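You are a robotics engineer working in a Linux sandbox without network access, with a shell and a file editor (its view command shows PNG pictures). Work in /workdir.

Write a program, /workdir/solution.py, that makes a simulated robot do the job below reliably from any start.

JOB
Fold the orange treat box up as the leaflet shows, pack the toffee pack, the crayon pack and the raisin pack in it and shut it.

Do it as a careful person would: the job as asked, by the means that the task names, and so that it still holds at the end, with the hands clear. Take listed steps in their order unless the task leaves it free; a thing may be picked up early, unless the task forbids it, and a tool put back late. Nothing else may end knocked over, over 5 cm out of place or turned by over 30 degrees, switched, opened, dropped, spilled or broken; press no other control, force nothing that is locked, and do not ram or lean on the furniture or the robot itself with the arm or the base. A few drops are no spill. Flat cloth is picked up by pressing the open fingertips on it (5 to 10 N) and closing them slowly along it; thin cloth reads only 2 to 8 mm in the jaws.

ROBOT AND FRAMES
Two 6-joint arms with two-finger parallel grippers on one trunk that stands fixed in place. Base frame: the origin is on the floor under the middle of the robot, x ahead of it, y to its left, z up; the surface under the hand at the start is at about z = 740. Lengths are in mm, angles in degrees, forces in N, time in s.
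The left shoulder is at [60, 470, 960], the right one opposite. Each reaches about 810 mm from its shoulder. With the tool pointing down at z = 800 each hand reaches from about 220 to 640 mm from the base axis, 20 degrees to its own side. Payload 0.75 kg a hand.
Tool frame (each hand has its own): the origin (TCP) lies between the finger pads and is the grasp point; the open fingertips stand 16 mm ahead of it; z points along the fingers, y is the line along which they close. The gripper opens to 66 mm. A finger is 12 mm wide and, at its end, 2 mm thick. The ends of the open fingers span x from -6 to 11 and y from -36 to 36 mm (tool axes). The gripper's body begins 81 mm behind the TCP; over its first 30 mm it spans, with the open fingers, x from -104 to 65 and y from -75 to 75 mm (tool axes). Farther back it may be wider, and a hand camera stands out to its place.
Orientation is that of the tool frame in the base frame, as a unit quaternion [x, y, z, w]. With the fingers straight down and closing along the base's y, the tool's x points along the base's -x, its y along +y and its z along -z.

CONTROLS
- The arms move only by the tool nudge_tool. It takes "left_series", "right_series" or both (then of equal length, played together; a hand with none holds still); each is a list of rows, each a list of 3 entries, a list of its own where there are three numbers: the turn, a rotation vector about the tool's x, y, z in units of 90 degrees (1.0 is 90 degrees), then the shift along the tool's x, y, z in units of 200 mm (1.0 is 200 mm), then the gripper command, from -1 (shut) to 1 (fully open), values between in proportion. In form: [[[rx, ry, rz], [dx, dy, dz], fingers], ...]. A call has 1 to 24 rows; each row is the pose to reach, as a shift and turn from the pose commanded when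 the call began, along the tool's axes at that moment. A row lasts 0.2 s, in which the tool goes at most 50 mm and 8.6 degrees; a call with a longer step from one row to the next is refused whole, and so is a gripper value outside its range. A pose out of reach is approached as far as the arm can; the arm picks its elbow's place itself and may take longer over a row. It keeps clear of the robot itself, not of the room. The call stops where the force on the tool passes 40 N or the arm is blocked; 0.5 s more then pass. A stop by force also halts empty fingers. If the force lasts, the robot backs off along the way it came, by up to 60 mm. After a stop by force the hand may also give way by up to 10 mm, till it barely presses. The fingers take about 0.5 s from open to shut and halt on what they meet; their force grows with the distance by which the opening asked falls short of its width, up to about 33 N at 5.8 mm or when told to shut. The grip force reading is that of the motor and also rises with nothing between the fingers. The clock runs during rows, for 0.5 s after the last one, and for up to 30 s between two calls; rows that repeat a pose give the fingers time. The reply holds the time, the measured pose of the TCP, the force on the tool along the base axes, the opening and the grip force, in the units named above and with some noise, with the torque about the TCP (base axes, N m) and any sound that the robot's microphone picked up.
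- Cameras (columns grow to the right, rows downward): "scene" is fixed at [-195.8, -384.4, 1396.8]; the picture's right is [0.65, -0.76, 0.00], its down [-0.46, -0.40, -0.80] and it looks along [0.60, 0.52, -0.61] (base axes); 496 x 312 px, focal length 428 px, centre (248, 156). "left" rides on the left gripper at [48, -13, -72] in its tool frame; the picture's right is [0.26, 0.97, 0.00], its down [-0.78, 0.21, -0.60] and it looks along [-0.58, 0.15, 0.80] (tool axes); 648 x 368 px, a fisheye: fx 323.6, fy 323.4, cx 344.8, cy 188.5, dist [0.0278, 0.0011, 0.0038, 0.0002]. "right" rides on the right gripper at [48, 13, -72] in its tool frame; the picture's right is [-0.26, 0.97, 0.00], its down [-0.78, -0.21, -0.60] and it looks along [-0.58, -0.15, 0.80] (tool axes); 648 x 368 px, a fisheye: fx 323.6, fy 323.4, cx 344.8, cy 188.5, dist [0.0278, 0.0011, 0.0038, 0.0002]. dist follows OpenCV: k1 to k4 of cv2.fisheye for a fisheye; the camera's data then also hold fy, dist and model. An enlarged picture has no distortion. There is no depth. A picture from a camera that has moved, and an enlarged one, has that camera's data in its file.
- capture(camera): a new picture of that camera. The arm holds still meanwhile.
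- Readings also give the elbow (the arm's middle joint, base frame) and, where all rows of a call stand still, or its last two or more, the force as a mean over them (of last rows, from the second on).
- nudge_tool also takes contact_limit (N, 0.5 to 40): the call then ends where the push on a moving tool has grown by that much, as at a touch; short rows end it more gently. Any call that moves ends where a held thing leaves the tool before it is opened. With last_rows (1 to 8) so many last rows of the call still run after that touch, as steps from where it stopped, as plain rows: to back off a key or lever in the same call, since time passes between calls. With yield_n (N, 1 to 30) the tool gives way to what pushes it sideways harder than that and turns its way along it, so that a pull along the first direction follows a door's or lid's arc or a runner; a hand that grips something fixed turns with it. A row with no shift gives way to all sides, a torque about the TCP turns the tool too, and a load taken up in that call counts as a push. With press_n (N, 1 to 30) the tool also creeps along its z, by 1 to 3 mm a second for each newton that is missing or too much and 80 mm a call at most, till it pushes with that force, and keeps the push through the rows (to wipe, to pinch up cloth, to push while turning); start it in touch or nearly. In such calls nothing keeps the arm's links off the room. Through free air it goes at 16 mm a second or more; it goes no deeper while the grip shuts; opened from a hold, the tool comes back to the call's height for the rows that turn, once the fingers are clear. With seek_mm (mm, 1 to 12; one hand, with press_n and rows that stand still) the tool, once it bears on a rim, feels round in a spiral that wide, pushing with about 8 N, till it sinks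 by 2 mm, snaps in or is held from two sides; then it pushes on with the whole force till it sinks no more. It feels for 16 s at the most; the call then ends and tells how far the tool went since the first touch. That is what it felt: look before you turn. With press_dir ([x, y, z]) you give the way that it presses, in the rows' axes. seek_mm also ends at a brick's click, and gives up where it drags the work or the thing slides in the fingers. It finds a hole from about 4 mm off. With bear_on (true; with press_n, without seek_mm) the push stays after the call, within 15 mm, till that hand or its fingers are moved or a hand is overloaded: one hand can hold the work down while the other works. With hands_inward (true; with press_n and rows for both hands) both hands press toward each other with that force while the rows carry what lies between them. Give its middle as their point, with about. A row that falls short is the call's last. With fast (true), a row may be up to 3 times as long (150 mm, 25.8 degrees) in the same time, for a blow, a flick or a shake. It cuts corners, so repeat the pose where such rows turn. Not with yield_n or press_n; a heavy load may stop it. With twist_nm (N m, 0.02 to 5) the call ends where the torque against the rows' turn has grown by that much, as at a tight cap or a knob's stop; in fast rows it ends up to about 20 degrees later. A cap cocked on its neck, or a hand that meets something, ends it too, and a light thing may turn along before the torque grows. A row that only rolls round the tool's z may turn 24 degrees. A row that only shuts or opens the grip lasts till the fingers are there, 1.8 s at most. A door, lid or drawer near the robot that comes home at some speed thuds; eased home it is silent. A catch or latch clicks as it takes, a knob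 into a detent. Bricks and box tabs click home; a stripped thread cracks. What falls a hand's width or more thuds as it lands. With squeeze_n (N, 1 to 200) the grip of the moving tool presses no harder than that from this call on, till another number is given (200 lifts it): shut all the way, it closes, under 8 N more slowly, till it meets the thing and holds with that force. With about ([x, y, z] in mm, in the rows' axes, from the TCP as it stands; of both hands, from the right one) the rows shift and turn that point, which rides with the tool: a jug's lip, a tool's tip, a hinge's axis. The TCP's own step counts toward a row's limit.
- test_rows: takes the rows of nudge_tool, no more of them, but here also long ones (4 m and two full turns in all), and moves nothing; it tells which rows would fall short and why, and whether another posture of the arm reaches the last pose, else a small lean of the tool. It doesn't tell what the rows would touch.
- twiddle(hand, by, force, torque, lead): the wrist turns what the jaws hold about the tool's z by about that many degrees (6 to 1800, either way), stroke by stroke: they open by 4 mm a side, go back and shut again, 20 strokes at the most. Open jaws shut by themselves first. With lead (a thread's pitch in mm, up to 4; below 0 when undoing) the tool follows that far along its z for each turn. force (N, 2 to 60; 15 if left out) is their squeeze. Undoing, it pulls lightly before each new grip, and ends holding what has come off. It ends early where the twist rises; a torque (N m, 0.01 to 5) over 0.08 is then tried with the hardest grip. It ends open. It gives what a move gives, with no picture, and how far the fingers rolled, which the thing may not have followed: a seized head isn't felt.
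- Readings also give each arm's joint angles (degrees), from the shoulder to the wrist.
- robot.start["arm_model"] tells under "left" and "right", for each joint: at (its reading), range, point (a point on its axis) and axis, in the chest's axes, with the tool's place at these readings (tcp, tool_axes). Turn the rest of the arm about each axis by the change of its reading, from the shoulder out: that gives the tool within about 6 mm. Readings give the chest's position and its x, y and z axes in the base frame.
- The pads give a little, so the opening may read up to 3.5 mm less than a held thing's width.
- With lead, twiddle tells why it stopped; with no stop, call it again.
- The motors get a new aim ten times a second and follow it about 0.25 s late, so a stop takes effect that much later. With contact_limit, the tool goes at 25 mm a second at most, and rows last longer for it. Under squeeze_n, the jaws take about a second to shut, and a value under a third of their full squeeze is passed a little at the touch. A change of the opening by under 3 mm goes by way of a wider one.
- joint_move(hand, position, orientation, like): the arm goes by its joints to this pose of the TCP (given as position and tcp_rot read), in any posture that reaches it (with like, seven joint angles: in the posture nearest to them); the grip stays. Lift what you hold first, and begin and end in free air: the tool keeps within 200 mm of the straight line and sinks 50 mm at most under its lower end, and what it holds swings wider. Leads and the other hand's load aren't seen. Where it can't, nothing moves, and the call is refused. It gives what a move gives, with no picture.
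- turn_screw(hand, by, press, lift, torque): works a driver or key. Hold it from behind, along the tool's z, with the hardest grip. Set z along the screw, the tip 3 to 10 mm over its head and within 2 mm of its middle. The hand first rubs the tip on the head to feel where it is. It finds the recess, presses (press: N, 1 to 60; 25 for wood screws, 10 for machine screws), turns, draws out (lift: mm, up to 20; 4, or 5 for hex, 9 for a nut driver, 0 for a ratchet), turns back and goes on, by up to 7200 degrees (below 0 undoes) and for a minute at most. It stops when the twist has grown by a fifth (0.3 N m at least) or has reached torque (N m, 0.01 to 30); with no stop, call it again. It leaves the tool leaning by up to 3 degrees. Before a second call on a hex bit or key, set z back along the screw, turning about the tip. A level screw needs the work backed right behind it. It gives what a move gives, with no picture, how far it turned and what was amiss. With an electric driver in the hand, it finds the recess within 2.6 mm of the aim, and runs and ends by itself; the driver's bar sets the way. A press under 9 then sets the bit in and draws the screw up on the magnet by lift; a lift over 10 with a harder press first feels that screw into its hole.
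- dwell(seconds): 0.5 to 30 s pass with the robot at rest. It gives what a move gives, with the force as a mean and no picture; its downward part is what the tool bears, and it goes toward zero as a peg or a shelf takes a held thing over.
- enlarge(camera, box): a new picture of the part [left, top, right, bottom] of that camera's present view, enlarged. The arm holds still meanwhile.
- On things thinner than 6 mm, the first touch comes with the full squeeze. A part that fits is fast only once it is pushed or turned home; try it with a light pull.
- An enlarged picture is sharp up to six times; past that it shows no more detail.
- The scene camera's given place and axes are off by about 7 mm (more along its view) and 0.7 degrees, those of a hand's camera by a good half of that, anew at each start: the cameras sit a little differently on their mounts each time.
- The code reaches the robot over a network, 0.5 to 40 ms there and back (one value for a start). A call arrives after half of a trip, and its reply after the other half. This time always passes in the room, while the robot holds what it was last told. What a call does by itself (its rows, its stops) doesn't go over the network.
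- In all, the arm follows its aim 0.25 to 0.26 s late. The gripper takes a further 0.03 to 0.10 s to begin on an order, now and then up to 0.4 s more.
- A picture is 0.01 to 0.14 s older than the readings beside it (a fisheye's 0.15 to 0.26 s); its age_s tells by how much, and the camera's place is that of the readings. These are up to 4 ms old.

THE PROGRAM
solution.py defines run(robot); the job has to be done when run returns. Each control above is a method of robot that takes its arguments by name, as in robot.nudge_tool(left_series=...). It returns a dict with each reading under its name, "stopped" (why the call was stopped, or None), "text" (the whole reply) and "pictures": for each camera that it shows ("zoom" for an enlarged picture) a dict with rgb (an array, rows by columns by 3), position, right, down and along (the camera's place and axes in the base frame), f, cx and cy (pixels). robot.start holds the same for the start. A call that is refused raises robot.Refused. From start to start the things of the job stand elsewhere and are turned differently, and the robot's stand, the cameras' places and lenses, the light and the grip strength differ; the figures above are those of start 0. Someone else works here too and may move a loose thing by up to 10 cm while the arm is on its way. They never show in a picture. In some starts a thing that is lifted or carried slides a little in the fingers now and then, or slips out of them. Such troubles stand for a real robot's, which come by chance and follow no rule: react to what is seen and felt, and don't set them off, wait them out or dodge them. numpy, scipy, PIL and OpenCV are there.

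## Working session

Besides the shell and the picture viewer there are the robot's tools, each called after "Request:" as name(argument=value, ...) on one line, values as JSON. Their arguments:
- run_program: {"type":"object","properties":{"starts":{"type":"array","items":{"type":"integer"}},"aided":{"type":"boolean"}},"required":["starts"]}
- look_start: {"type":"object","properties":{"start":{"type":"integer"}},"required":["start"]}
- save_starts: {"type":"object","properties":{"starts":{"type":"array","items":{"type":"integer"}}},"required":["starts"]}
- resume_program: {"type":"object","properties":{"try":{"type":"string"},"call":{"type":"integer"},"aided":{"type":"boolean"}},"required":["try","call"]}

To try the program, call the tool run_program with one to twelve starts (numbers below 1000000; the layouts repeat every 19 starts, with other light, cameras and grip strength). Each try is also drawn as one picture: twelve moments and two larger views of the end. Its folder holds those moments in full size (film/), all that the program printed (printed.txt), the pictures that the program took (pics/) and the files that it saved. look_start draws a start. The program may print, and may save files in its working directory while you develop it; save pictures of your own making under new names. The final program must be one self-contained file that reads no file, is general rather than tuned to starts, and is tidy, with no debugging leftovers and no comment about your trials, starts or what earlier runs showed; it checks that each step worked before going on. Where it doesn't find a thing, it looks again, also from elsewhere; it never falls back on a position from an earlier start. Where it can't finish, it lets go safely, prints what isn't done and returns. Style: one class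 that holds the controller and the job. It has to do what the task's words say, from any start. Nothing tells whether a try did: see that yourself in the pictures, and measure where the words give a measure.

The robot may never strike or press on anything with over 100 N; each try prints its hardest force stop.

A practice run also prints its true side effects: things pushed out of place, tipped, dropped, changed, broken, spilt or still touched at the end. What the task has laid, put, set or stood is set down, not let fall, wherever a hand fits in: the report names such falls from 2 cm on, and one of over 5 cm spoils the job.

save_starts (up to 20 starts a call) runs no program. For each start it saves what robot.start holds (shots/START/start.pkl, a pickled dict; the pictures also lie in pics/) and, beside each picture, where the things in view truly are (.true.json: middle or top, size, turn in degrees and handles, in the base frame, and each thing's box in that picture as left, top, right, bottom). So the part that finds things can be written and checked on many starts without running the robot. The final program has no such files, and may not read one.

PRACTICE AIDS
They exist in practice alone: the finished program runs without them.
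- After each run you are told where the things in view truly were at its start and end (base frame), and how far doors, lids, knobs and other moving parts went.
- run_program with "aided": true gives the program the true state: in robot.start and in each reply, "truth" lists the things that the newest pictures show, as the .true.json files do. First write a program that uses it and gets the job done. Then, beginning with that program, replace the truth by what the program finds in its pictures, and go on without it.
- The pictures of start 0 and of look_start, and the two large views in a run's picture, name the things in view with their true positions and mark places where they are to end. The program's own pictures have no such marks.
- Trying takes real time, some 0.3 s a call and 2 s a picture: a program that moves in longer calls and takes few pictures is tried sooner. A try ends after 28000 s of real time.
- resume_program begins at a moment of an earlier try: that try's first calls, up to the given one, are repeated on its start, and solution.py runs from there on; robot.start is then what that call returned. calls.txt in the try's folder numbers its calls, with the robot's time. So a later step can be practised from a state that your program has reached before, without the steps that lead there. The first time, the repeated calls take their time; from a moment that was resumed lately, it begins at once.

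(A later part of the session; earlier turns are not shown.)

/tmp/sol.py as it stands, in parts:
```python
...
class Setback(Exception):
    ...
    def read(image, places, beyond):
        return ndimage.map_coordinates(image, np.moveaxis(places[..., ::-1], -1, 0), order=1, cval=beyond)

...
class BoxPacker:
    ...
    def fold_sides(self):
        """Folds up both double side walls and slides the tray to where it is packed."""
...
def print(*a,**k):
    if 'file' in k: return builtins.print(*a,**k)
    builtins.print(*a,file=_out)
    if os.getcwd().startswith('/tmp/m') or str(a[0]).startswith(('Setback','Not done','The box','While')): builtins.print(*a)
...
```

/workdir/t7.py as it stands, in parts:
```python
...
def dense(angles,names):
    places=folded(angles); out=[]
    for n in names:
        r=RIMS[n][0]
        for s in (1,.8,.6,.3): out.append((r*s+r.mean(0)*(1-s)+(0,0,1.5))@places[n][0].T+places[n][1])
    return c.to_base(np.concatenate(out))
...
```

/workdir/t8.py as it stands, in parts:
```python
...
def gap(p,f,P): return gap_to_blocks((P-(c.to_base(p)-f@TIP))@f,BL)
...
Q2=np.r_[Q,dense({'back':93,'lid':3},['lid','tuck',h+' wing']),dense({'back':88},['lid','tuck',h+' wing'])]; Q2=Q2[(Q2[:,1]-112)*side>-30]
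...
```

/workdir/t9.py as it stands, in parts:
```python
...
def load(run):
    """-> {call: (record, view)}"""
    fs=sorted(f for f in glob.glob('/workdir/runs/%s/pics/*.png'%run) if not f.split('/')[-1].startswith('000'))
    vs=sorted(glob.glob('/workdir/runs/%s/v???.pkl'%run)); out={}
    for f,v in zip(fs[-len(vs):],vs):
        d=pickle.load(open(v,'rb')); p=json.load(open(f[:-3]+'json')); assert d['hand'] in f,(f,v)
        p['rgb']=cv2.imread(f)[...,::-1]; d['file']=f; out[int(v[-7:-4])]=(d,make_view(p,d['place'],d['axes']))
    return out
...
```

```bash
cd /workdir; cat t7.py; cat t8.py
```

```text
import pickle,numpy as np
exec(''.join(open('src/'+f).read() for f in 'a_head.py b_box.py c_see.py d_poses.py m_ctrl.py n_look.py p_job.py'.split()))
class R: start=pickle.load(open('shots/5/start.pkl','rb'))
c=BoxPacker(R); c.put_box(*FOLDING_SPOT)
def dense(angles,names):
    places=folded(angles); out=[]
    for n in names:
        r=RIMS[n][0]
        for s in (1,.8,.6,.3): out.append((r*s+r.mean(0)*(1-s)+(0,0,1.5))@places[n][0].T+places[n][1])
    return c.to_base(np.concatenate(out))
def shape(h,p,f):
    q=c.posture(h,c.to_base(p),f)
    return (None,None) if q is None else (arm_shape(c.arms[h],q,0),q)
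if __name__=='__main__':
  for (h,w),att in EAR_ATTITUDES.items():
    side,end=SIDE[h],ENDS[w]; ear='%s %s ear'%(h,w)
    cands=[att]+{('right','back'):[(-21,28,60),(-21,28,85),(-10,24,94),(0,22,90),(-21,20,90),(-30,20,100)],('right','front'):[(-38,24,70),(-38,24,80)]}.get((h,w),[])
    for a in cands:
      f=attitude(*a)
      for gap in (26,34,42):
        p=ear_point(end,side,80,0,f,gap); s,q=shape(h,p,f)
        if s is None: print(h,w,a,gap,'no'); continue
        o=[]
        for e0 in (-17,0):
            A={'back':80,'front':80,ear:e0}; P=dense(A,[ear]); Q=dense(A,['lid','tuck',h+' wing'])
            ps=[shape(h,p+(np.array([p[0],side*160,20])-p)*t,f)[0] for t in np.linspace(0,1,6)]
            o.append('%.0f'%min(gap_to_hand(x,P) for x in ps))
        print(h,w,a,gap,'ear',o,'lid %.0f'%min(gap_to_hand(x,Q) for x in ps),'room %.0f'%min(room_left(x,-222) for x in ps),'q5 %.0f q4 %.0f'%tuple(np.degrees(q[[4,3]])))
      o=[]
      for ang in (0,30,60,90,120,160):
        p=ear_point(end,side,80,ang,f); s,q=shape(h,p,f); A={'back':80,'front':80}
        o.append('%d:%.0f/%.0f'%(ang,gap_to_hand(s,dense(A,['lid','tuck',h+' wing'])),gap_to_hand(s,dense({**A,ear:ang},[ear]))) if s else 'no')
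      print('     sweep lid/ear',o)
exec(open('t7.py').read().split("if __name__")[0])
import sys
zs=np.r_[16:-12:-4,-12:-74:-8,-73]
def sec(z): 
    Z=[-73,-28,-12,-4,16]; return [np.interp(z,Z,v) for v in ([-27,-18,-11,-10.1,-1.7],[28,18,14,11.7,8.2],[27,19,13,11,2.5])]
FB=np.array([[[sec(b)[0],-sec(b)[2],b],[sec(b)[1],sec(b)[2],a]] for a,b in zip(zs,zs[1:])]); BL=np.r_[HAND_BLOCKS,FB]
def gap(p,f,P): return gap_to_blocks((P-(c.to_base(p)-f@TIP))@f,BL)
def ep(end,side,wall,angle,frame,gap=0.0,r=33,h=11):
    out, normal = swung(end * X, UP, wall); along, inward = swung(side * Y, normal, angle)
    point = np.array([end * 51.5, side * 80, CARD / 2]) + h * out + r * along - inward * (stand_off(inward, frame) + gap)
    return np.maximum(point, (-np.inf, -np.inf, 16))
h,w=sys.argv[1:3]; side,end=SIDE[h],ENDS[w]; ear='%s %s ear'%(h,w)
Q=np.r_[dense({'back':76},['lid','tuck',h+' wing']),dense({'back':82},['lid','tuck',h+' wing'])]; Q=Q[(Q[:,1]-112)*side>-30]
Q2=np.r_[Q,dense({'back':93,'lid':3},['lid','tuck',h+' wing']),dense({'back':88},['lid','tuck',h+' wing'])]; Q2=Q2[(Q2[:,1]-112)*side>-30]
P=np.r_[dense({'back':79,'front':79,ear:-17},[ear])]
def score(v,show=False):
    a0,a1,g,r=v[:3],v[3:6],v[6],v[7]; f0=attitude(*a0); p=ep(end,side,79,0,f0,g,r)
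    line=[p+(np.array([p[0],side*160,20])-p)*t for t in np.linspace(0,1,5)]
    e=min(gap(x,f0,P) for x in line); l=min(gap(x,f0,Q) for x in line+[ep(end,side,79,0,f0,g*t,r) for t in (.33,.66)])
    sw=[];q5=99;room=99
    for ang in (0,25,50,80,120,160):
        f=attitude(*(a0+(a1-a0)*min(1,ang/120))); x=ep(end,side,79,ang,f,0,r); sw.append(gap(x,f,Q2))
        if True:
            s,q=shape(h,p if ang==0 else x,f)
            if s is None: return -99
            q5=min(q5,np.degrees(q[4])); room=min(room,room_left(s,-222))
    if show: print(np.round(v).astype(int),'ear %.0f lid %.0f'%(e,l),'sweep',np.round(sw),'q5 %.0f room %.0f'%(q5,room))
    return min(e-3,l,min(sw),(q5-10),room+(8 if h=='left' else -20),14)-np.abs(a0-a1).sum()*.01

for v in eval(sys.argv[3]):
    v=np.array(v,float); best=score(v,True); rg=np.random.default_rng(1)
    for k in range(int(sys.argv[4])):
        u=v+rg.normal(size=8)*[12,4,12,12,4,12,4,1.5]*rg.choice([.3,1,2])*(rg.random(8)<.5); u[7]=np.clip(u[7],31,38); u[6]=np.clip(u[6],28,42); u[[1,4]]=np.clip(u[[1,4]],5,46)
        s=score(u)
        if s>best: best,v=s,u
    if int(sys.argv[4]): score(v,True)
```

```bash
cd /workdir && for s in 1 6 10; do echo "=== $s"; sed -n '/MARK fold_sides/,$p' runs/089_start$s/out.txt | cut -c1-150 | head -12; done; W=150 ./ev 089_start1 297 7 2; echo; W=150 ./ev 089_start6 292 8 2; echo; W=150 ./ev 089_start10 300 6 2
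```

```text
=== 1
MARK fold_sides call 219 t 430.5 wall 784 {'nud': 658, 'cap': 72, 'dwe': 39} 05:52:15
  look 235 g186 0.99 at[362.1 118.9 0.1] z0 err[7.1 -0.1 0.1] F=87~1(87) B=85~1(84)
  look 251 g244 0.98 at[366.6 121.8 0.8] z0 err[6.6 -0.2 -0.2] ro=46~1 rt=23~4 ri=12~4(8)
   ! 265 heard: click
  look 271 g156 0.87 at[356.4 116.2 -4.1] z0 err[3.4 -1.8 -1.1]
  look 285 g130 0.93 at[354.7 111.7 -3.2] z0 err[5.7 -4.3 -0.2] lo=45~1 lt=26~8 li=16~8(1)
   ! 297 heard: thud | stopped in row 2 (right hand): the force on the tool passed its limit at 42 N (the readings are from after the stop); the comma
Setback while folding the side walls: a move was cut short: stopped in row 2 (right hand): the force on the tool passed its limit at 42 N (the reading
  look 305 g151 0.93 at[328.6 59.6 -7.7] z0 err[4.6 -1.4 0.3] lt=42~16(55) li=58~19(46)
  look 307 g170 0.90 at[329.8 59.7 -7.9] z-0 err[5.8 -1.3 0.1] lt=42~2(55) li=58~3(46)
Setback while folding the side walls: the left hand cannot reach [339. 126. 793.].
Not done: folding the side walls, packing, folding the wings, folding the tuck flap, shutting the lid.
=== 6
MARK fold_sides call 213 t 425.7 wall 858 {'nud': 712, 'cap': 83, 'dwe': 48} 05:51:46
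  look 229 g177 0.98 at[356.4 117.8 -3.3] z-0 err[2.4 -2.2 -0.3] F=86~1(85) B=86~1(85)
  look 245 g188 0.97 at[357.6 122.4 -2.4] z-1 err[2.6 -1.6 -0.4] ro=45~1 rt=26~6 ri=17~6(1)
   ! 259 heard: click
  look 265 g157 0.94 at[347.3 116.3 -6. ] z0 err[0.3 -2.7 -1. ]
  look 281 g142 0.93 at[345.2 112.3 -5.3] z-1 err[1.2 -4.7 -0.3] lo=44~1 lt=30~2 li=14~2(1)
   ! 292 stopped in row 2 (left hand): the force on the tool passed its limit at 48 N (the readings are from after the stop); the commanded pose is no
Setback while folding the side walls: a move was cut short: stopped in row 2 (left hand): the force on the tool passed its limit at 48 N (the readings
  look 300 g230 0.84 at[324.2 71.7 -8.3] z1 err[0.2 -4.3 -0.3] lo=61~1(90) lt=38~17(70) li=64~21(108) rbe=77~7 rfe=82~8
  look 302 g109 0.66 at[326. 71.2 -7.9] z0 err[2. -4.8 0.1] lo=61~3(90) lt=38~3(70) li=64~3(108)
  look 304 g147 0.86 at[326.4 73. -8.4] z-0 err[2.4 -3. -0.4] lo=90~1(90) lt=35~22(70) li=64~25(108)
Setback while folding the side walls: the left hand cannot reach [337. 143. 792.].
=== 10
MARK fold_sides call 222 t 429.1 wall 775 {'nud': 650, 'cap': 69, 'dwe': 44} 05:52:11
  look 238 g193 0.98 at[357.3 127.6 -2. ] z-0 err[-2.7 1.6 -1. ] F=85~1(85) B=84~1(84)
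  look 254 g233 0.95 at[358.4 130.7 -0.8] z-1 err[-3.6 0.7 -0.8] ro=46~1 rt=24~4 ri=12~4(1)
   ! 268 heard: click
  look 274 g159 0.92 at[348.4 123.6 -5.3] z-0 err[-4.6 -0.4 -1.3]
  look 290 g130 0.92 at[347. 120.2 -3.5] z-0 err[-2. -2.8 0.5] lo=45~1 lt=28~8 li=19~9(1)
   ! 300 stopped in row 9 (right hand): the force on the tool passed its limit at 40 N (the readings are from after the stop); the commanded pose is n
Setback while folding the side walls: a move was cut short: stopped in row 9 (right hand): the force on the tool passed its limit at 40 N (the reading
  look 306 g156 0.94 at[319.4 72.2 -0.5] z0 err[-3.6 -0.8 -0.5] lt=34~14(56) li=55~15(30) rbe=74~7 rfe=78~8
  look 308 g168 0.91 at[320.5 72.5 -0.7] z0 err[-2.5 -0.5 -0.7] lt=36~2(56) li=55~3(30)
Setback while folding the side walls: the left hand cannot reach [322. 203. 846.].
Not done: folding the side walls, packing, folding the wings, folding the tuck flap, shutting the lid.
291 roll_side L[4 97 70] e[4 3 0] F[-2 4 2] w45 box[-6 4 2] 0 t1 ri=94 ro=90 rt=86 lt=48 lo=87 lw=-6
292 roll_side L[5 77 38] e[5 -1 3] F[-1 1 3] w42 box[-7 4 1] 0 lt=95 ri=95 ro=90 rt=86 li=22 lo=90 lw=-6
293 let_go R[-2 -80 12] e[0 -2 0] F[4 8 1] w8 box[-11 2 2] 3 t1 ri=94 ro=90 lt=96 rt=86 li=24 lo=90 lw=-6
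294 let_go R[-3 -83 9] e[0 -4 -3] F[-2 -5 2] w30 box[-10 7 1] 3 ro=89 lt=96 ri=94 li=20 rt=85 lo=90 lw=-6
295 let_go R[-15 -127 95] e[-12 11 -6] F[7 31 -13] w34 box[-21 -49 41] 2 t17 rt=85 lt=96 ro=89 ri=94 lo=89 li=64 lw=-6
296 roll_side L[2 37 42] e[2 -37 25] F[-6 -22 14] w34 box[-18 -57 37] 1 t22 lt=95 rt=85 ro=89 ri=94 lo=89 li=65 lw=-6
297 roll_side L[1 38 41] e[0 0 0] F[1 1 1] w11 box[-24 -41 1] -2 lt=84 li=81 lo=89 rw=5 rt=85 lw=-6 ri=94 ro=89
298 let_go R[-13 -143 114] e[-1 5 4] F[2 5 -2] w29 box[-25 -42 1] -3 lt=84 li=82 lo=89 rw=5 lw=-6 rt=85 B=85 ro=89
299 travel R[4 -339 216] e[0 3 7] F[2 3 0] w65 box[-25 -43 2] -3 lt=84 li=82 lo=89 lw=-6 B=85 F=85 ri=94

285 roll_side L[3 95 72] e[3 0 2] F[-1 3 1] w46 box[-2 6 2] 0 ro=90 ri=97 rt=83 lt=50 lo=85 lw=-5
286 roll_side L[3 73 38] e[3 -4 3] F[-1 -1 2] w42 box[-2 6 2] 0 lt=90 ro=90 ri=97 li=28 lo=90 rt=83 lw=-5
287 let_go R[0 -75 10] e[4 2 3] F[5 8 0] w8 box[-1 8 7] 2 t4 ro=90 lt=92 ri=97 li=30 lo=90 rt=83 lw=-5
288 let_go R[-1 -79 6] e[2 -1 0] F[3 3 5] w30 box[-4 10 2] 0 ro=89 lt=90 ri=96 li=24 lo=90 rt=83 lw=-5
289 let_go R[-13 -126 90] e[-9 11 -6] F[5 27 -10] w33 box[-14 -46 35] 1 t15 lt=92 rt=83 ro=89 lo=89 ri=96 li=70 lw=-5
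290 roll_side L[1 40 39] e[1 -34 22] F[-6 -17 13] w33 box[-12 -52 30] -1 t20 lt=90 rt=83 ro=89 ri=96 lo=89 li=73 lw=-5
291 roll_side L[-1 38 38] e[-1 -41 22] F[-4 -33 16] w11 box[-14 -49 30] 0 t20 lt=68 rt=83 li=112 ro=89 lo=90 ri=96 lw=-5
292 roll_side L[-2 36 38] e[0 0 0] F[0 0 3] w9 box[-19 -44 9] -4 t5 lt=73 li=106 lo=90 rt=83 ri=96 ro=89
293 let_go R[-26 -132 91] e[-11 11 -18] F[2 5 -2] w30 box[-19 -41 9] -4 t5 lt=74 li=106 lo=90 rt=83 ro=89 ri=96 lw=-5
294 travel R[23 -327 195] e[-2 14 -14] F[4 3 -1] w65 box[-19 -41 9] -4 t5 lt=74 li=106 lo=90 lw=-5 B=85 F=84 ri=96

296 roll_side L[0 98 66] e[0 3 -2] F[-1 4 1] w46 box[2 3 2] 0 ro=90 ri=95 rt=86 lt=52 lo=87
297 roll_side L[-1 78 34] e[-1 0 0] F[-3 1 3] w42 box[2 3 1] 0 lt=98 ro=90 ri=95 lo=90 li=26 rt=86
298 let_go R[-4 -79 8] e[3 -1 2] F[5 9 1] w8 box[1 3 5] 3 t4 lt=98 ro=90 ri=95 lo=90 li=31 rt=86
299 let_go R[-6 -79 7] e[1 -1 2] F[0 -6 7] w30 box[-3 11 1] 2 ro=89 lt=97 li=22 ri=94 lo=88 rt=85
300 let_go R[-19 -132 70] e[0 0 0] F[0 -2 0] w48 box[-19 -41 1] 2 lt=78 li=38 rt=85 lo=76 ro=89 ri=94
301 let_go R[-16 -148 120] e[2 3 10] F[0 5 -2] w29 box[-19 -41 1] 2 lt=78 li=39 lo=76 rt=85 B=86 ro=89
302 travel R[18 -346 218] e[3 3 8] F[4 3 1] w65 box[-19 -41 1] 2 lt=78 li=39 lo=76 B=86 F=86 ri=94
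```

```bash
cd /workdir && for s in 2 4 9 12; do echo "=== $s"; sed -n '/MARK fold_sides/,$p' runs/089_start$s/out.txt | cut -c1-130 | head -22; done
```

```text
=== 2
MARK fold_sides call 233 t 475.7 wall 931 {'nud': 785, 'cap': 87, 'dwe': 43} 05:52:59
  look 249 g216 0.99 at[368.3 119.4 0.9] z-0 err[0.3 0.4 -0.1] F=85~1(84) B=84~1(84)
  look 265 g216 0.97 at[368.2 122.3 1.5] z-0 err[0.2 0.3 -0.5] ro=9~6 rt=30~25 ri=15~25
  look 281 g219 0.97 at[369.2 124.4 2.4] z-0 err[0.2 0.4 -0.6] ro=8~6 rt=30~25 ri=15~25
  look 297 g226 0.97 at[369.9 125.7 2.8] z0 err[-0.1 0.7 -0.2] ro=46~1 rt=23~4 ri=21~5(20)
Setback while folding the side walls: the right side flap does not come up.
  look 304 g210 0.96 at[370.9 125.3 3.2] z-0 err[-2.1 0.3 0.2]
  look 314 g239 0.96 at[371.6 127.6 2.7] z-0 err[0.6 1.6 -0.3]
  look 330 g247 0.96 at[372.8 130.9 2.2] z0 err[-0.2 0.9 0.2] F=85~1(85) B=85~1(84)
   ! 345 heard: click | stopped in row 2 (right hand): the force on the tool passed its limit at 40 N (the readings are from after
Setback while folding the side walls: a move was cut short: stopped in row 2 (right hand): the force on the tool passed its limit 
Not done: folding the side walls, packing, folding the wings, folding the tuck flap, shutting the lid.
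=== 4
MARK fold_sides call 258 t 511.0 wall 973 {'nud': 827, 'cap': 85, 'dwe': 46} 05:53:41
  look 274 g199 0.99 at[363.5 117.7 2.9] z0 err[2.5 0.7 0.9] F=84~1(84) B=85~1(84)
  look 290 g193 0.98 at[364.1 122.1 3.3] z-0 err[2.1 2.1 0.3] ro=14~7 rt=30~25 ri=15~25
  look 306 g183 0.94 at[362.8 122.1 2.9] z-0 err[0.8 2.1 -0.1] ro=30~7 rt=57~17 ri=39~19
   ! 324 stopped in row 1 (right hand): the force on the tool passed its limit at 40 N (the readings are from after the stop); the
Setback while folding the side walls: a move was cut short: stopped in row 1 (right hand): the force on the tool passed its limit 
  look 334 g135 0.71 at[370.9 114.7 5.4] z0 err[3.9 1.7 0.4] ro=61~19 rt=36~22
  look 345 g181 0.77 at[366.6 117.3 4. ] z-0 err[1.6 1.3 0. ]
  look 361 g172 0.76 at[373.4 127. 2. ] z-0 err[1.4 1. 0. ] F=84~1(83) B=84~1(84)
Setback while folding the side walls: the right wall's tab does not click.
Not done: folding the side walls, packing, folding the wings, folding the tuck flap, shutting the lid.
=== 9
MARK fold_sides call 222 t 422.2 wall 793 {'nud': 661, 'cap': 77, 'dwe': 43} 05:51:32
  look 238 g168 0.84 at[383. 114.5 -3.6] z0 err[5. 1.5 -0.6] F=84~1(84) B=79~1(79) rw=7~3(49)
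  look 254 g193 0.86 at[383.8 117.2 -2.9] z0 err[4.8 0.2 0.1] B=73~1(72) ro=45~1 rt=24~4 ri=9~4(3) rw=7~3(59)
   ! 272 stopped in row 2 (right hand): the force on the tool passed its limit at 40 N (the readings are from after the stop); the
Setback while folding the side walls: a move was cut short: stopped in row 2 (right hand): the force on the tool passed its limit 
  look 282 g172 0.97 at[392.5 110.9 -2.1] z0 err[4.5 0.9 -0.1] B=81~2(78) rw=53~5(62)
  look 299 g181 0.99 at[374.8 108.8 -0.2] z0 err[3.8 0.8 -0.2] F=85~1(85) rw=54~3(62)
  look 309 g200 0.96 at[373.9 109.7 -0.2] z0 err[3.9 1.7 -0.2] ri=58~3(70) rw=54~3(62)
  look 325 g206 0.96 at[378.4 117. -2.3] z0 err[3.4 1. -0.3] F=85~1(84) B=78~1(77) ri=57~3(70) rw=54~3(63)
Setback while folding the side walls: the right wall's tab does not click.
   ! 349 stopped in row 9 (right hand): the force on the tool passed its limit at 40 N (the readings are from after the stop); the
While drawing back: a move was cut short: stopped in row 9 (right hand): the force on the tool passed its limit at 40 N (the readi
Not done: folding the side walls, packing, folding the wings, folding the tuck flap, shutting the lid.
=== 12
MARK fold_sides call 246 t 465.2 wall 844 {'nud': 712, 'cap': 76, 'dwe': 43} 05:53:24
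  look 261 g179 0.98 at[361.9 115.4 -2.6] z-0 err[0.9 -1.6 -0.6] F=84~1(84) B=86~1(85)
  look 276 g206 0.96 at[363.4 118.1 -2.4] z-0 err[0.4 -2.9 -0.4] ro=37~1 rt=35~6 ri=14~6
Setback while folding the side walls: the right wall's tab does not click.
  look 307 g194 0.96 at[357.5 115.6 -3.2] z-0 err[-0.5 -3.4 -0.2] lo=5~6(1) ro=40~4 rt=52~10 ri=58~12
  look 318 g179 0.91 at[354.4 117.5 -4.9] z-0 err[-1.6 -0.5 -0.9] F=87~1(85) B=84~1(85) ro=48~1
   ! 336 stopped in row 1 (right hand): the force on the tool passed its limit at 41 N (the readings are from after the stop); the
Setback while folding the side walls: a move was cut short: stopped in row 1 (right hand): the force on the tool passed its limit 
Not done: folding the side walls, packing, folding the wings, folding the tuck flap, shutting the lid.
```

```bash
cd /workdir && W=125 ./ev 089_start2 258 8 6; echo; W=125 ./ev 089_start2 345 5 0;  echo; W=125 ./ev 089_start4 283 8 6; W=125 ./ev 089_start4 324 25 0 | grep -v travel
```

```text
250 travel R[2 -175 69] e[2 1 11] F[3 3 -1] w49 box[0 0 2] 0 F=84 B=84
251 raise_side R[-1 -176 17] e[-1 0 1] F[0 -1 2] w49 box[0 0 2] 0 F=84 B=84
255 raise_side R[2 -175 12] e[2 0 3] F[-2 -3 2] w49 box[0 1 2] 0 F=84 B=84
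256 raise_side R[3 -164 9] e[3 -6 0] F[-2 -9 1] w50 box[0 1 2] 0 F=84 B=84
257 raise_side R[3 -133 67] e[3 0 12] F[1 -2 -2] w49 box[1 2 2] 1 F=84
258 raise_side R[1 -176 16] e[1 0 3] F[-3 -2 2] w49 box[1 3 2] 1 F=84 B=84
259 raise_side R[1 -153 17] e[1 0 4] F[-2 -3 1] w49 box[1 3 2] 1 F=84
261 raise_side R[2 -57 96] e[2 -1 1] F[-4 -6 0] w49 box[1 3 2] 1 F=84 B=84
262 raise_side R[2 -31 63] e[2 -2 3] F[-3 -6 0] w49 box[1 3 2] 1 F=84 B=84
263 raise_side R[2 -125 143] e[2 1 11] F[4 5 -1] w49 box[0 3 2] 1 F=84 B=84 lw=-10
264 travel R[17 -131 192] e[2 -1 2] F[-3 -3 -1] w65 box[0 3 2] 1 F=84 B=84 lw=-10

340 roll_side R[0 -97 65] e[0 -2 -3] F[-1 -6 0] w45 box[-1 1 2] 0 rt=27 ri=21 F=84 ro=90
341 roll_side R[-2 -76 38] e[-2 2 3] F[-2 -2 5] w42 box[-1 1 1] 0 rt=82 ri=44 ro=86 F=84 B=84
342 roll_side R[-2 -74 15] e[-2 0 -1] F[-2 -5 4] w29 box[-1 1 2] 0 ri=66 ro=89 rt=93 F=85 B=84
343 roll_side R[-1 -78 15] e[-1 1 -1] F[4 12 -1] w8 box[0 2 2] 0 ri=111 ro=90 rt=69 F=84 B=84
344 roll_side R[-5 -78 13] e[-5 1 5] F[6 -2 24] w8 box[-2 1 1] -1 ro=90 ri=100 rt=80 F=85 B=84
345 roll_side R[-9 -81 5] e[0 0 0] F[-1 0 4] w22 box[-1 1 1] -1 ro=90 ri=99 rt=80 F=85 B=84

275 travel R[1 -180 56] e[1 -4 -1] F[1 1 1] w49 box[-3 -1 2] -1 F=84 B=84
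276 raise_side R[0 -179 13] e[0 -3 -2] F[-1 0 2] w49 box[-3 -1 2] -1 F=84 B=84
280 raise_side R[2 -176 10] e[2 0 2] F[-3 -3 1] w49 box[-3 0 2] -1 F=84 B=84
281 raise_side R[4 -163 8] e[4 -6 0] F[-3 -9 2] w51 box[-3 0 2] 0 F=84 B=84
282 raise_side R[0 -134 62] e[0 0 6] F[0 0 -2] w49 box[-1 2 2] 1 F=84 B=84
283 raise_side R[3 -177 15] e[3 -1 2] F[-3 -2 1] w49 box[-1 2 2] 0 F=84 B=84
284 raise_side R[2 -156 15] e[2 -2 2] F[-2 -4 2] w49 box[-1 2 2] 0 F=84 B=84
286 raise_side R[0 -58 94] e[0 -2 0] F[-5 -6 0] w49 box[-1 2 2] 0 F=84 B=84
287 raise_side R[3 -31 62] e[3 -2 2] F[-5 -7 2] w49 box[-1 2 1] 0 F=84 B=84
288 raise_side R[0 -128 139] e[0 -1 7] F[4 4 -1] w49 box[-1 2 2] 0 F=84 B=84
289 travel R[15 -133 191] e[0 -3 1] F[-3 -4 -2] w66 box[-1 2 2] 0 F=84 B=84
299 raise_side R[3 -174 16] e[3 1 3] F[-2 -3 1] w49 box[-2 -2 2] 0 F=84 B=84
300 raise_side R[1 -153 14] e[1 1 1] F[-3 -4 1] w49 box[-2 -2 2] 0 F=84 B=84
302 raise_side R[-1 -57 95] e[-1 0 1] F[-4 -5 0] w49 box[-2 -2 2] 0 F=84 B=84
303 raise_side R[2 -29 65] e[2 0 5] F[-3 -8 3] w49 box[-2 -2 1] 0 F=84 B=84
304 raise_side R[1 -127 139] e[1 0 6] F[3 4 -1] w49 box[-2 -2 2] 0 F=84 B=84
308 push_up_back R[125 -88 92] e[0 0 2] F[-5 -4 0] w0 box[-1 -1 2] 0 F=84 B=84
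309 push_up_back R[55 -88 103] e[1 0 8] F[5 4 -1] w0 box[-2 -1 2] 0 t1 rw=3 F=85 B=93
310 push_up_back R[99 -150 128] e[0 0 8] F[3 3 -1] w0 box[-2 -1 2] 0 F=84 B=86
312 roll_side R[1 -187 56] e[1 0 3] F[0 0 2] w46 box[-2 -1 2] 0 F=84 B=86
316 roll_side R[0 -94 69] e[0 0 0] F[-2 -5 1] w46 box[-2 -1 2] 0 F=84
317 roll_side R[0 -77 34] e[0 1 0] F[-2 -5 1] w41 box[-2 -1 2] 0 F=84 B=86
318 roll_side R[-1 -75 16] e[-1 0 0] F[-1 -4 1] w29 box[-2 -1 2] 0 F=84 B=86
319 roll_side R[0 -83 16] e[0 -3 0] F[4 6 0] w2 box[-2 -2 2] 0 F=84 B=86
320 roll_side R[-3 -85 7] e[-3 -5 0] F[0 -10 26] w2 box[-6 -1 1] 0 F=93 B=86
321 roll_side R[-2 -81 21] e[-2 -1 1] F[2 5 -2] w21 box[-5 -2 2] -1 F=88 B=80
322 roll_side R[-2 -79 21] e[-2 0 4] F[-5 -5 5] w1 box[-5 -2 2] -1 rfe=92 F=88 B=80
323 roll_side R[-5 -81 11] e[-5 -1 3] F[4 -2 29] w2 box[-8 -2 1] -2 rfe=91 F=93 B=80
324 roll_side R[-8 -82 6] e[0 0 0] F[-3 -5 7] w11 box[-7 -2 1] -2 F=88 B=80
```

```bash
cd /workdir && W=135 ./ev 089_start12 280 18 18 | grep -v travel; echo;  W=135 ./ev 089_start12 336 10 0
```

```text
263 raise_side R[-3 -178 13] e[-3 -2 -1] F[0 0 1] w49 box[-1 2 2] 1 F=84 B=85
266 raise_side R[0 -174 10] e[0 1 1] F[-2 -3 2] w49 box[-1 2 2] 1 F=84 B=85
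267 raise_side R[4 -165 8] e[4 -8 0] F[-8 -18 10] w51 box[0 4 2] 1 F=84 B=85
268 raise_side R[8 -138 55] e[8 -3 0] F[1 -5 1] w50 box[2 6 2] 2 ri=48 F=85 rt=14
269 raise_side R[0 -174 13] e[0 2 0] F[-1 -2 2] w49 box[1 6 2] 2 ri=20 F=85 B=85
270 raise_side R[2 -155 11] e[2 -1 -1] F[-3 -5 2] w50 box[1 6 2] 2 ri=21 F=85
272 raise_side R[3 -58 94] e[3 -1 0] F[-4 -6 0] w50 box[1 6 2] 2 ri=35 F=84 rt=8 ro=74
273 raise_side R[3 -28 63] e[3 1 3] F[-4 -7 3] w49 box[1 6 1] 2 ri=88 F=84 rt=12 ro=89 B=84
274 raise_side R[0 -127 126] e[0 -1 -5] F[4 4 -1] w49 box[1 6 2] 2 F=84 ri=44 B=84 ro=43
278 push_up_back R[123 -87 90] e[-1 0 0] F[-4 -5 1] w0 box[0 3 2] 0 F=84 B=84
279 push_up_back R[54 -90 88] e[0 -2 -7] F[5 4 -2] w0 box[0 2 3] 0 t2 F=86 ri=44 ro=42
280 push_up_back R[97 -150 113] e[-2 0 -6] F[5 3 -1] w0 box[0 2 2] 0 F=84 B=87 ri=44
282 roll_side R[0 -188 52] e[0 0 0] F[0 1 1] w45 box[0 2 2] 0 F=84 ri=44 ro=42 B=87
286 roll_side R[2 -96 70] e[2 -1 0] F[-2 -6 2] w45 box[0 2 2] 0 rt=4 ri=54 F=84 ro=88
287 roll_side R[2 -76 40] e[2 1 5] F[0 -5 3] w41 box[0 2 1] 0 ri=115 rt=11 ro=80 F=84 B=85
288 roll_side R[1 -73 20] e[1 1 3] F[-1 -4 3] w29 box[0 2 2] 0 ri=139 ro=90 rt=11 F=84 B=85
289 roll_side R[3 -80 18] e[3 0 2] F[2 8 0] w8 box[0 4 2] 1 ri=123 ro=91 rt=56 F=85 B=86
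290 roll_side R[0 -80 16] e[0 0 8] F[5 -10 27] w8 box[0 3 1] 0 ri=119 ro=90 rt=60 F=85 B=86
291 roll_side R[-3 -83 9] e[-3 -3 -10] F[2 4 -4] w22 box[0 3 2] 0 ro=91 ri=123 rt=51 F=84 B=86
292 roll_side R[-5 -82 9] e[-5 -2 -7] F[-1 2 -1] w8 box[-1 2 3] -1 t1 ro=90 ri=122 rt=58 F=84 B=86
293 roll_side R[-8 -82 6] e[-8 -2 -1] F[4 -5 28] w8 box[-2 1 1] -2 ro=90 ri=119 rt=61 F=85 B=86
294 roll_side R[-3 -85 11] e[-3 -5 -8] F[0 1 -4] w22 box[-2 1 2] -2 ro=90 ri=123 rt=51 F=85 B=86
295 roll_side R[-2 -83 11] e[-2 -3 -5] F[0 2 -2] w8 box[-1 1 2] -2 t1 ro=90 ri=122 rt=58 F=85 B=86
296 roll_side R[-6 -83 8] e[-6 -3 1] F[6 -9 30] w8 box[-3 0 1] -3 ro=90 ri=119 rt=61 F=85 B=86
297 roll_side R[-3 -84 8] e[-3 -4 -10] F[2 7 -3] w22 box[-3 0 2] -3 ro=90 ri=122 rt=50 F=85 B=86
298 let_go R[-3 -83 6] e[0 0 -1] F[-1 3 10] w22 box[-3 0 1] -3 ro=90 ri=121 rt=50 F=84 B=86

328 roll_side R[3 -66 54] e[3 0 2] F[-4 -7 4] w51 box[1 3 1] 1 rt=33 ri=71 ro=90 F=85 B=86
329 roll_side R[3 -72 39] e[3 2 3] F[-2 -6 2] w33 box[2 4 2] 1 rt=38 ri=90 ro=85 F=85 B=85
330 roll_side R[1 -71 19] e[1 3 2] F[0 -6 2] w30 box[2 4 2] 1 ri=108 ro=87 rt=44 F=85 B=85
331 roll_side R[2 -79 16] e[2 1 0] F[5 10 1] w8 box[3 5 2] 1 ri=122 ro=90 rt=58 F=85 B=85
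332 roll_side R[-2 -79 14] e[-2 0 6] F[4 -14 27] w8 box[1 4 1] -1 ri=119 ro=90 rt=61 F=85 B=85
333 roll_side R[-4 -81 11] e[-4 -1 -8] F[2 8 -3] w21 box[1 4 2] -1 ro=90 ri=123 rt=50 F=85 B=85
334 roll_side R[-5 -81 11] e[-5 -1 -5] F[2 5 0] w8 box[0 3 2] -1 t1 ro=90 ri=121 rt=58 F=85 B=85
335 roll_side R[-9 -80 9] e[-9 0 1] F[3 -13 30] w8 box[-1 2 1] -2 ro=90 ri=119 rt=61 F=85 B=85
336 roll_side R[-12 -81 6] e[0 0 0] F[1 2 2] w17 box[-1 2 1] -2 ro=90 ri=119 rt=55 F=85 B=85
```

```bash
cd /workdir && cat > t11.py <<'E'
import pickle,glob,numpy as np,sys
from types import SimpleNamespace
np.set_printoptions(precision=2,suppress=True,linewidth=200)
for s in (1,2,4,6,9,10,11,12,18):
    d=pickle.load(open('runs/089_start%d/fold_sides.pkl'%s,'rb'))
    print(s,*[h[0]+str(np.degrees(d['arms'][h].lag[:,:3].T).ravel()) for h in ('left','right')])
E
python3 t11.py; for s in 2 4 12; do grep -E 'travel' runs/089_start$s/log.txt | grep -oE ' R\[[^]]*\] e\[[^]]*\]' | sed -E 's/.*e\[//; s/\]//' | awk '{printf "%.0f ", $3} END{print ""}'; done
```

```text
1 l[ 0.28 -0.35  0.7  -1.26  0.1  -0.85] r[ 0.36 -0.08  1.82 -0.75  0.58 -0.73]
2 l[ 0.31 -0.09  1.1  -0.8   0.66 -0.66] r[ 0.32 -0.1   1.9  -1.3   1.1  -0.01]
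4 l[ 0.36 -0.24  1.78 -0.32  0.31 -0.64] r[ 0.36 -0.16  1.69 -1.3   1.05 -0.56]
6 l[ 0.36  0.05  0.87 -0.8   0.41 -0.54] r[ 0.36 -0.3   2.02 -0.63  0.5  -0.59]
9 l[ 0.03 -0.35  1.82  0.04  0.1  -0.85] r[ 0.36  0.05  0.89 -1.11  0.54 -0.37]
10 l[ 0.08 -0.35  1.01 -0.89  0.31 -0.46] r[ 0.36  0.05  2.1   0.1   0.53 -0.85]
11 l[ 0.36  0.05  0.7  -1.3   0.1  -0.85] r[ 0.1  -0.29  0.96 -1.09  0.96  0.12]
12 l[ 0.36  0.05  1.21 -0.55  0.11 -0.74] r[ 0.07 -0.35  1.2  -0.8   0.76 -0.47]
18 l[ 0.32 -0.2   2.08  0.01  0.57 -0.18] r[ 0.36  0.05  2.1  -0.77  0.1  -0.85]
2 -0 -7 0 2 -2 4 4 -1 -3 5 4 -1 5 -1 4 -5 9 6 9 5 5 1 11 4 12 3 12 2 4 -6 5 -6 -0 2 1 -7 0 3 
0 -1 -6 -0 0 -2 -1 -8 -2 -0 5 2 -1 1 3 1 -0 0 2 12 9 11 2 2 1 9 3 -1 1 -0 3 5 9 5 -3 -4 7 -2 2 5 9 
4 1 -6 1 -0 -0 3 2 -1 -1 5 -3 2 -1 1 -2 0 -5 0 -5 -2 -1 -4 -0 -1 -4 -3 -0 -3 -1 -0 -4 -4 1 
```

```bash
cd /workdir && python3 - <<'E'
s=open('t8.py').read()
s=s.replace("def score(v,show=False):","""oe='%s %s ear'%(h,'front' if w=='back' else 'back')
O=np.r_[dense({'back':80,'front':80,oe:(-15 if w=='back' else 84)},[oe]),dense({'back':80,'front':80,oe:(5 if w=='back' else 76)},[oe])]
def score(v,show=False):""")
s=s.replace("sw=[];q5","ot=[];sw=[];q5").replace("sw.append(gap(x,f,Q2))","sw.append(gap(x,f,Q2)); ot.append(gap(x,f,O))")
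s=s.replace("(0,25,50,80,120,160)","(0,25,50,80,100,120,140,160)")
s=s.replace("'q5 %.0f room","'other',np.round(ot),'q5 %.0f room").replace("min(e-3,l,","min(min(ot)+(0 if w=='back' else 5),e-3,l,")
open('t8.py','w').write(s)
E
python3 t8.py left back "[(175,45,-64,175,45,-64,38,35),(167,46,-80,167,46,-35,38,35),(167,46,-80,167,46,-60,38,35)]" 0; python3 t8.py left front "[(167,40,-112,167,40,-112,38,35),(167,40,-112,167,40,-90,38,35)]" 0; python3 t8.py right back "[(-47,46,110,-56,46,8,35,37),(-47,46,110,-56,46,8,38,35),(-10,44,80,-10,44,80,38,35)]" 0; python3 t8.py right front "[(-34,26,95,-34,26,95,38,35)]" 0
```

```text
[175  45 -64 175  45 -64  38  35] ear 5 lid 3 sweep [  6.  20.  27.  15.   3.  -4.  -9. -12.] other [52. 56. 46. 35. 32. 32. 27. 19.] q5 28 room 26
[167  46 -80 167  46 -60  38  35] ear 9 lid 12 sweep [ 12.  18.  27.  11.   4.   2.  -5. -12.] other [75. 65. 49. 35. 30. 28. 22. 13.] q5 29 room 8
[ 167   40 -112  167   40 -112   38   35] ear 11 lid 65 sweep [ 36.  25.  13.  -1. -10. -11.  -9.  -2.] other [59. 47. 32. 16. 10.  8.  9. 13.] q5 43 room 20
[ 167   40 -112  167   40  -90   38   35] ear 11 lid 65 sweep [36. 29. 19.  5.  4.  8. 11. 19.] other [59. 49. 36. 20. 16. 15. 18. 25.] q5 33 room 20
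[-47  46 110 -56  46   8  35  37] ear 15 lid 20 sweep [20. 25. 16. 17. 28. 30. 24. 14.] other [100.  75.  45.  15.   4.   6.  -1.  -9.] q5 14 room 27
[-47  46 110 -56  46   8  38  35] ear 17 lid 18 sweep [18. 23. 15. 16. 26. 29. 23. 13.] other [100.  75.  46.  16.   4.   6.  -2. -10.] q5 14 room 28
[-10  44  80 -10  44  80  38  35] ear 15 lid 9 sweep [  8.  10.   6.  -0.   0.  -2.  -6. -12.] other [71. 63. 53. 41. 34. 28. 25. 27.] q5 21 room 32
[-34  26  95 -34  26  95  38  35] ear 9 lid 74 sweep [35. 19.  4. -3. -4. -4.  1.  4.] other [55. 44. 28. 12.  8. 10. 16. 26.] q5 26 room 45
```

```bash
cd /workdir && sed -i "s/^P=np.r_\[dense/if w=='front': Q2=np.r_[Q,dense({'back':85},['lid','tuck',h+' wing'])]\nP=np.r_[dense/" t8.py && sed -i "s/if s is None: return -99/if s is None: return (print(v,'unreachable',ang) if show else 0) or -99/" t8.py && nproc && (python3 t8.py left back "[(167,46,-80,167,46,-45,38,35),(175,45,-64,175,45,-50,38,35)]" 500 > v/o1 & python3 t8.py left front "[(167,40,-112,167,40,-90,38,35)]" 300 > v/o2 & python3 t8.py right back "[(-47,46,110,-56,46,8,35,37),(-30,44,100,-30,40,30,38,35)]" 500 > v/o3 & python3 t8.py right front "[(-34,26,95,-34,26,80,38,35)]" 300 > v/o4; wait; cat v/o1 v/o2 v/o3 v/o4)
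```

```text
2
[167.  46. -80. 167.  46. -45.  38.  35.] unreachable 120
[196  46 -91 143  41 -26  40  32] ear 13 lid 11 sweep [11.  8. 24. 14. 13. 20. 14.  8.] other [87. 71. 48. 22. 13.  8. 12. 10.] q5 22 room 8
[175  45 -64 175  45 -50  38  35] ear 5 lid 3 sweep [ 6. 23. 29. 14. 11.  9.  2. -7.] other [52. 53. 42. 29. 24. 22. 19. 10.] q5 26 room 26
[236  43 -92 157  40  -4  42  38] ear 14 lid 23 sweep [23. 12. 12. 22. 27. 28. 21. 12.] other [86. 61. 38. 18. 12. 13. 21. 19.] q5 24 room 9
[ 167   40 -112  167   40  -90   38   35] ear 11 lid 65 sweep [50. 41. 30. 20. 19. 22. 25. 32.] other [59. 49. 36. 20. 16. 15. 18. 25.] q5 33 room 20
[175  30 -93 175  29 -93  42  36] ear 21 lid 82 sweep [64. 49. 33. 19. 16. 17. 22. 30.] other [64. 50. 34. 20. 15. 15. 19. 26.] q5 25 room 7
[-47  46 110 -56  46   8  35  37] ear 15 lid 20 sweep [20. 25. 16. 17. 28. 30. 24. 14.] other [100.  75.  45.  15.   4.   6.  -1.  -9.] q5 14 room 27
[-21  46  77 -21  46   4  42  38] ear 18 lid 16 sweep [16. 15. 24. 33. 34. 27. 14.  3.] other [67. 41. 23. 10.  2.  3.  6.  1.] q5 11 room 26
[-30  44 100 -30  40  30  38  35] ear 17 lid 25 sweep [16. 11.  5.  9. 21. 21. 11.  3.] other [94. 67. 45. 25. 14. 10.  7.  4.] q5 3 room 28
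[ -6  37  92 -12  37  27  40  38] ear 21 lid 2 sweep [ 1.  1.  7. 23. 20. 18. 10.  1.] other [86. 63. 43. 26. 15. 10.  6.  4.] q5 11 room 43
[-34  26  95 -34  26  80  38  35] ear 9 lid 74 sweep [56. 43. 31. 25. 25. 29. 23. 21.] other [55. 44. 29. 14. 11. 13. 20. 30.] q5 26 room 45
[ -6  21  86 -38  18  85  42  34] ear 17 lid 43 sweep [33. 41. 38. 29. 24. 21. 16. 15.] other [56. 42. 27. 13. 10. 13. 21. 31.] q5 27 room 35
```

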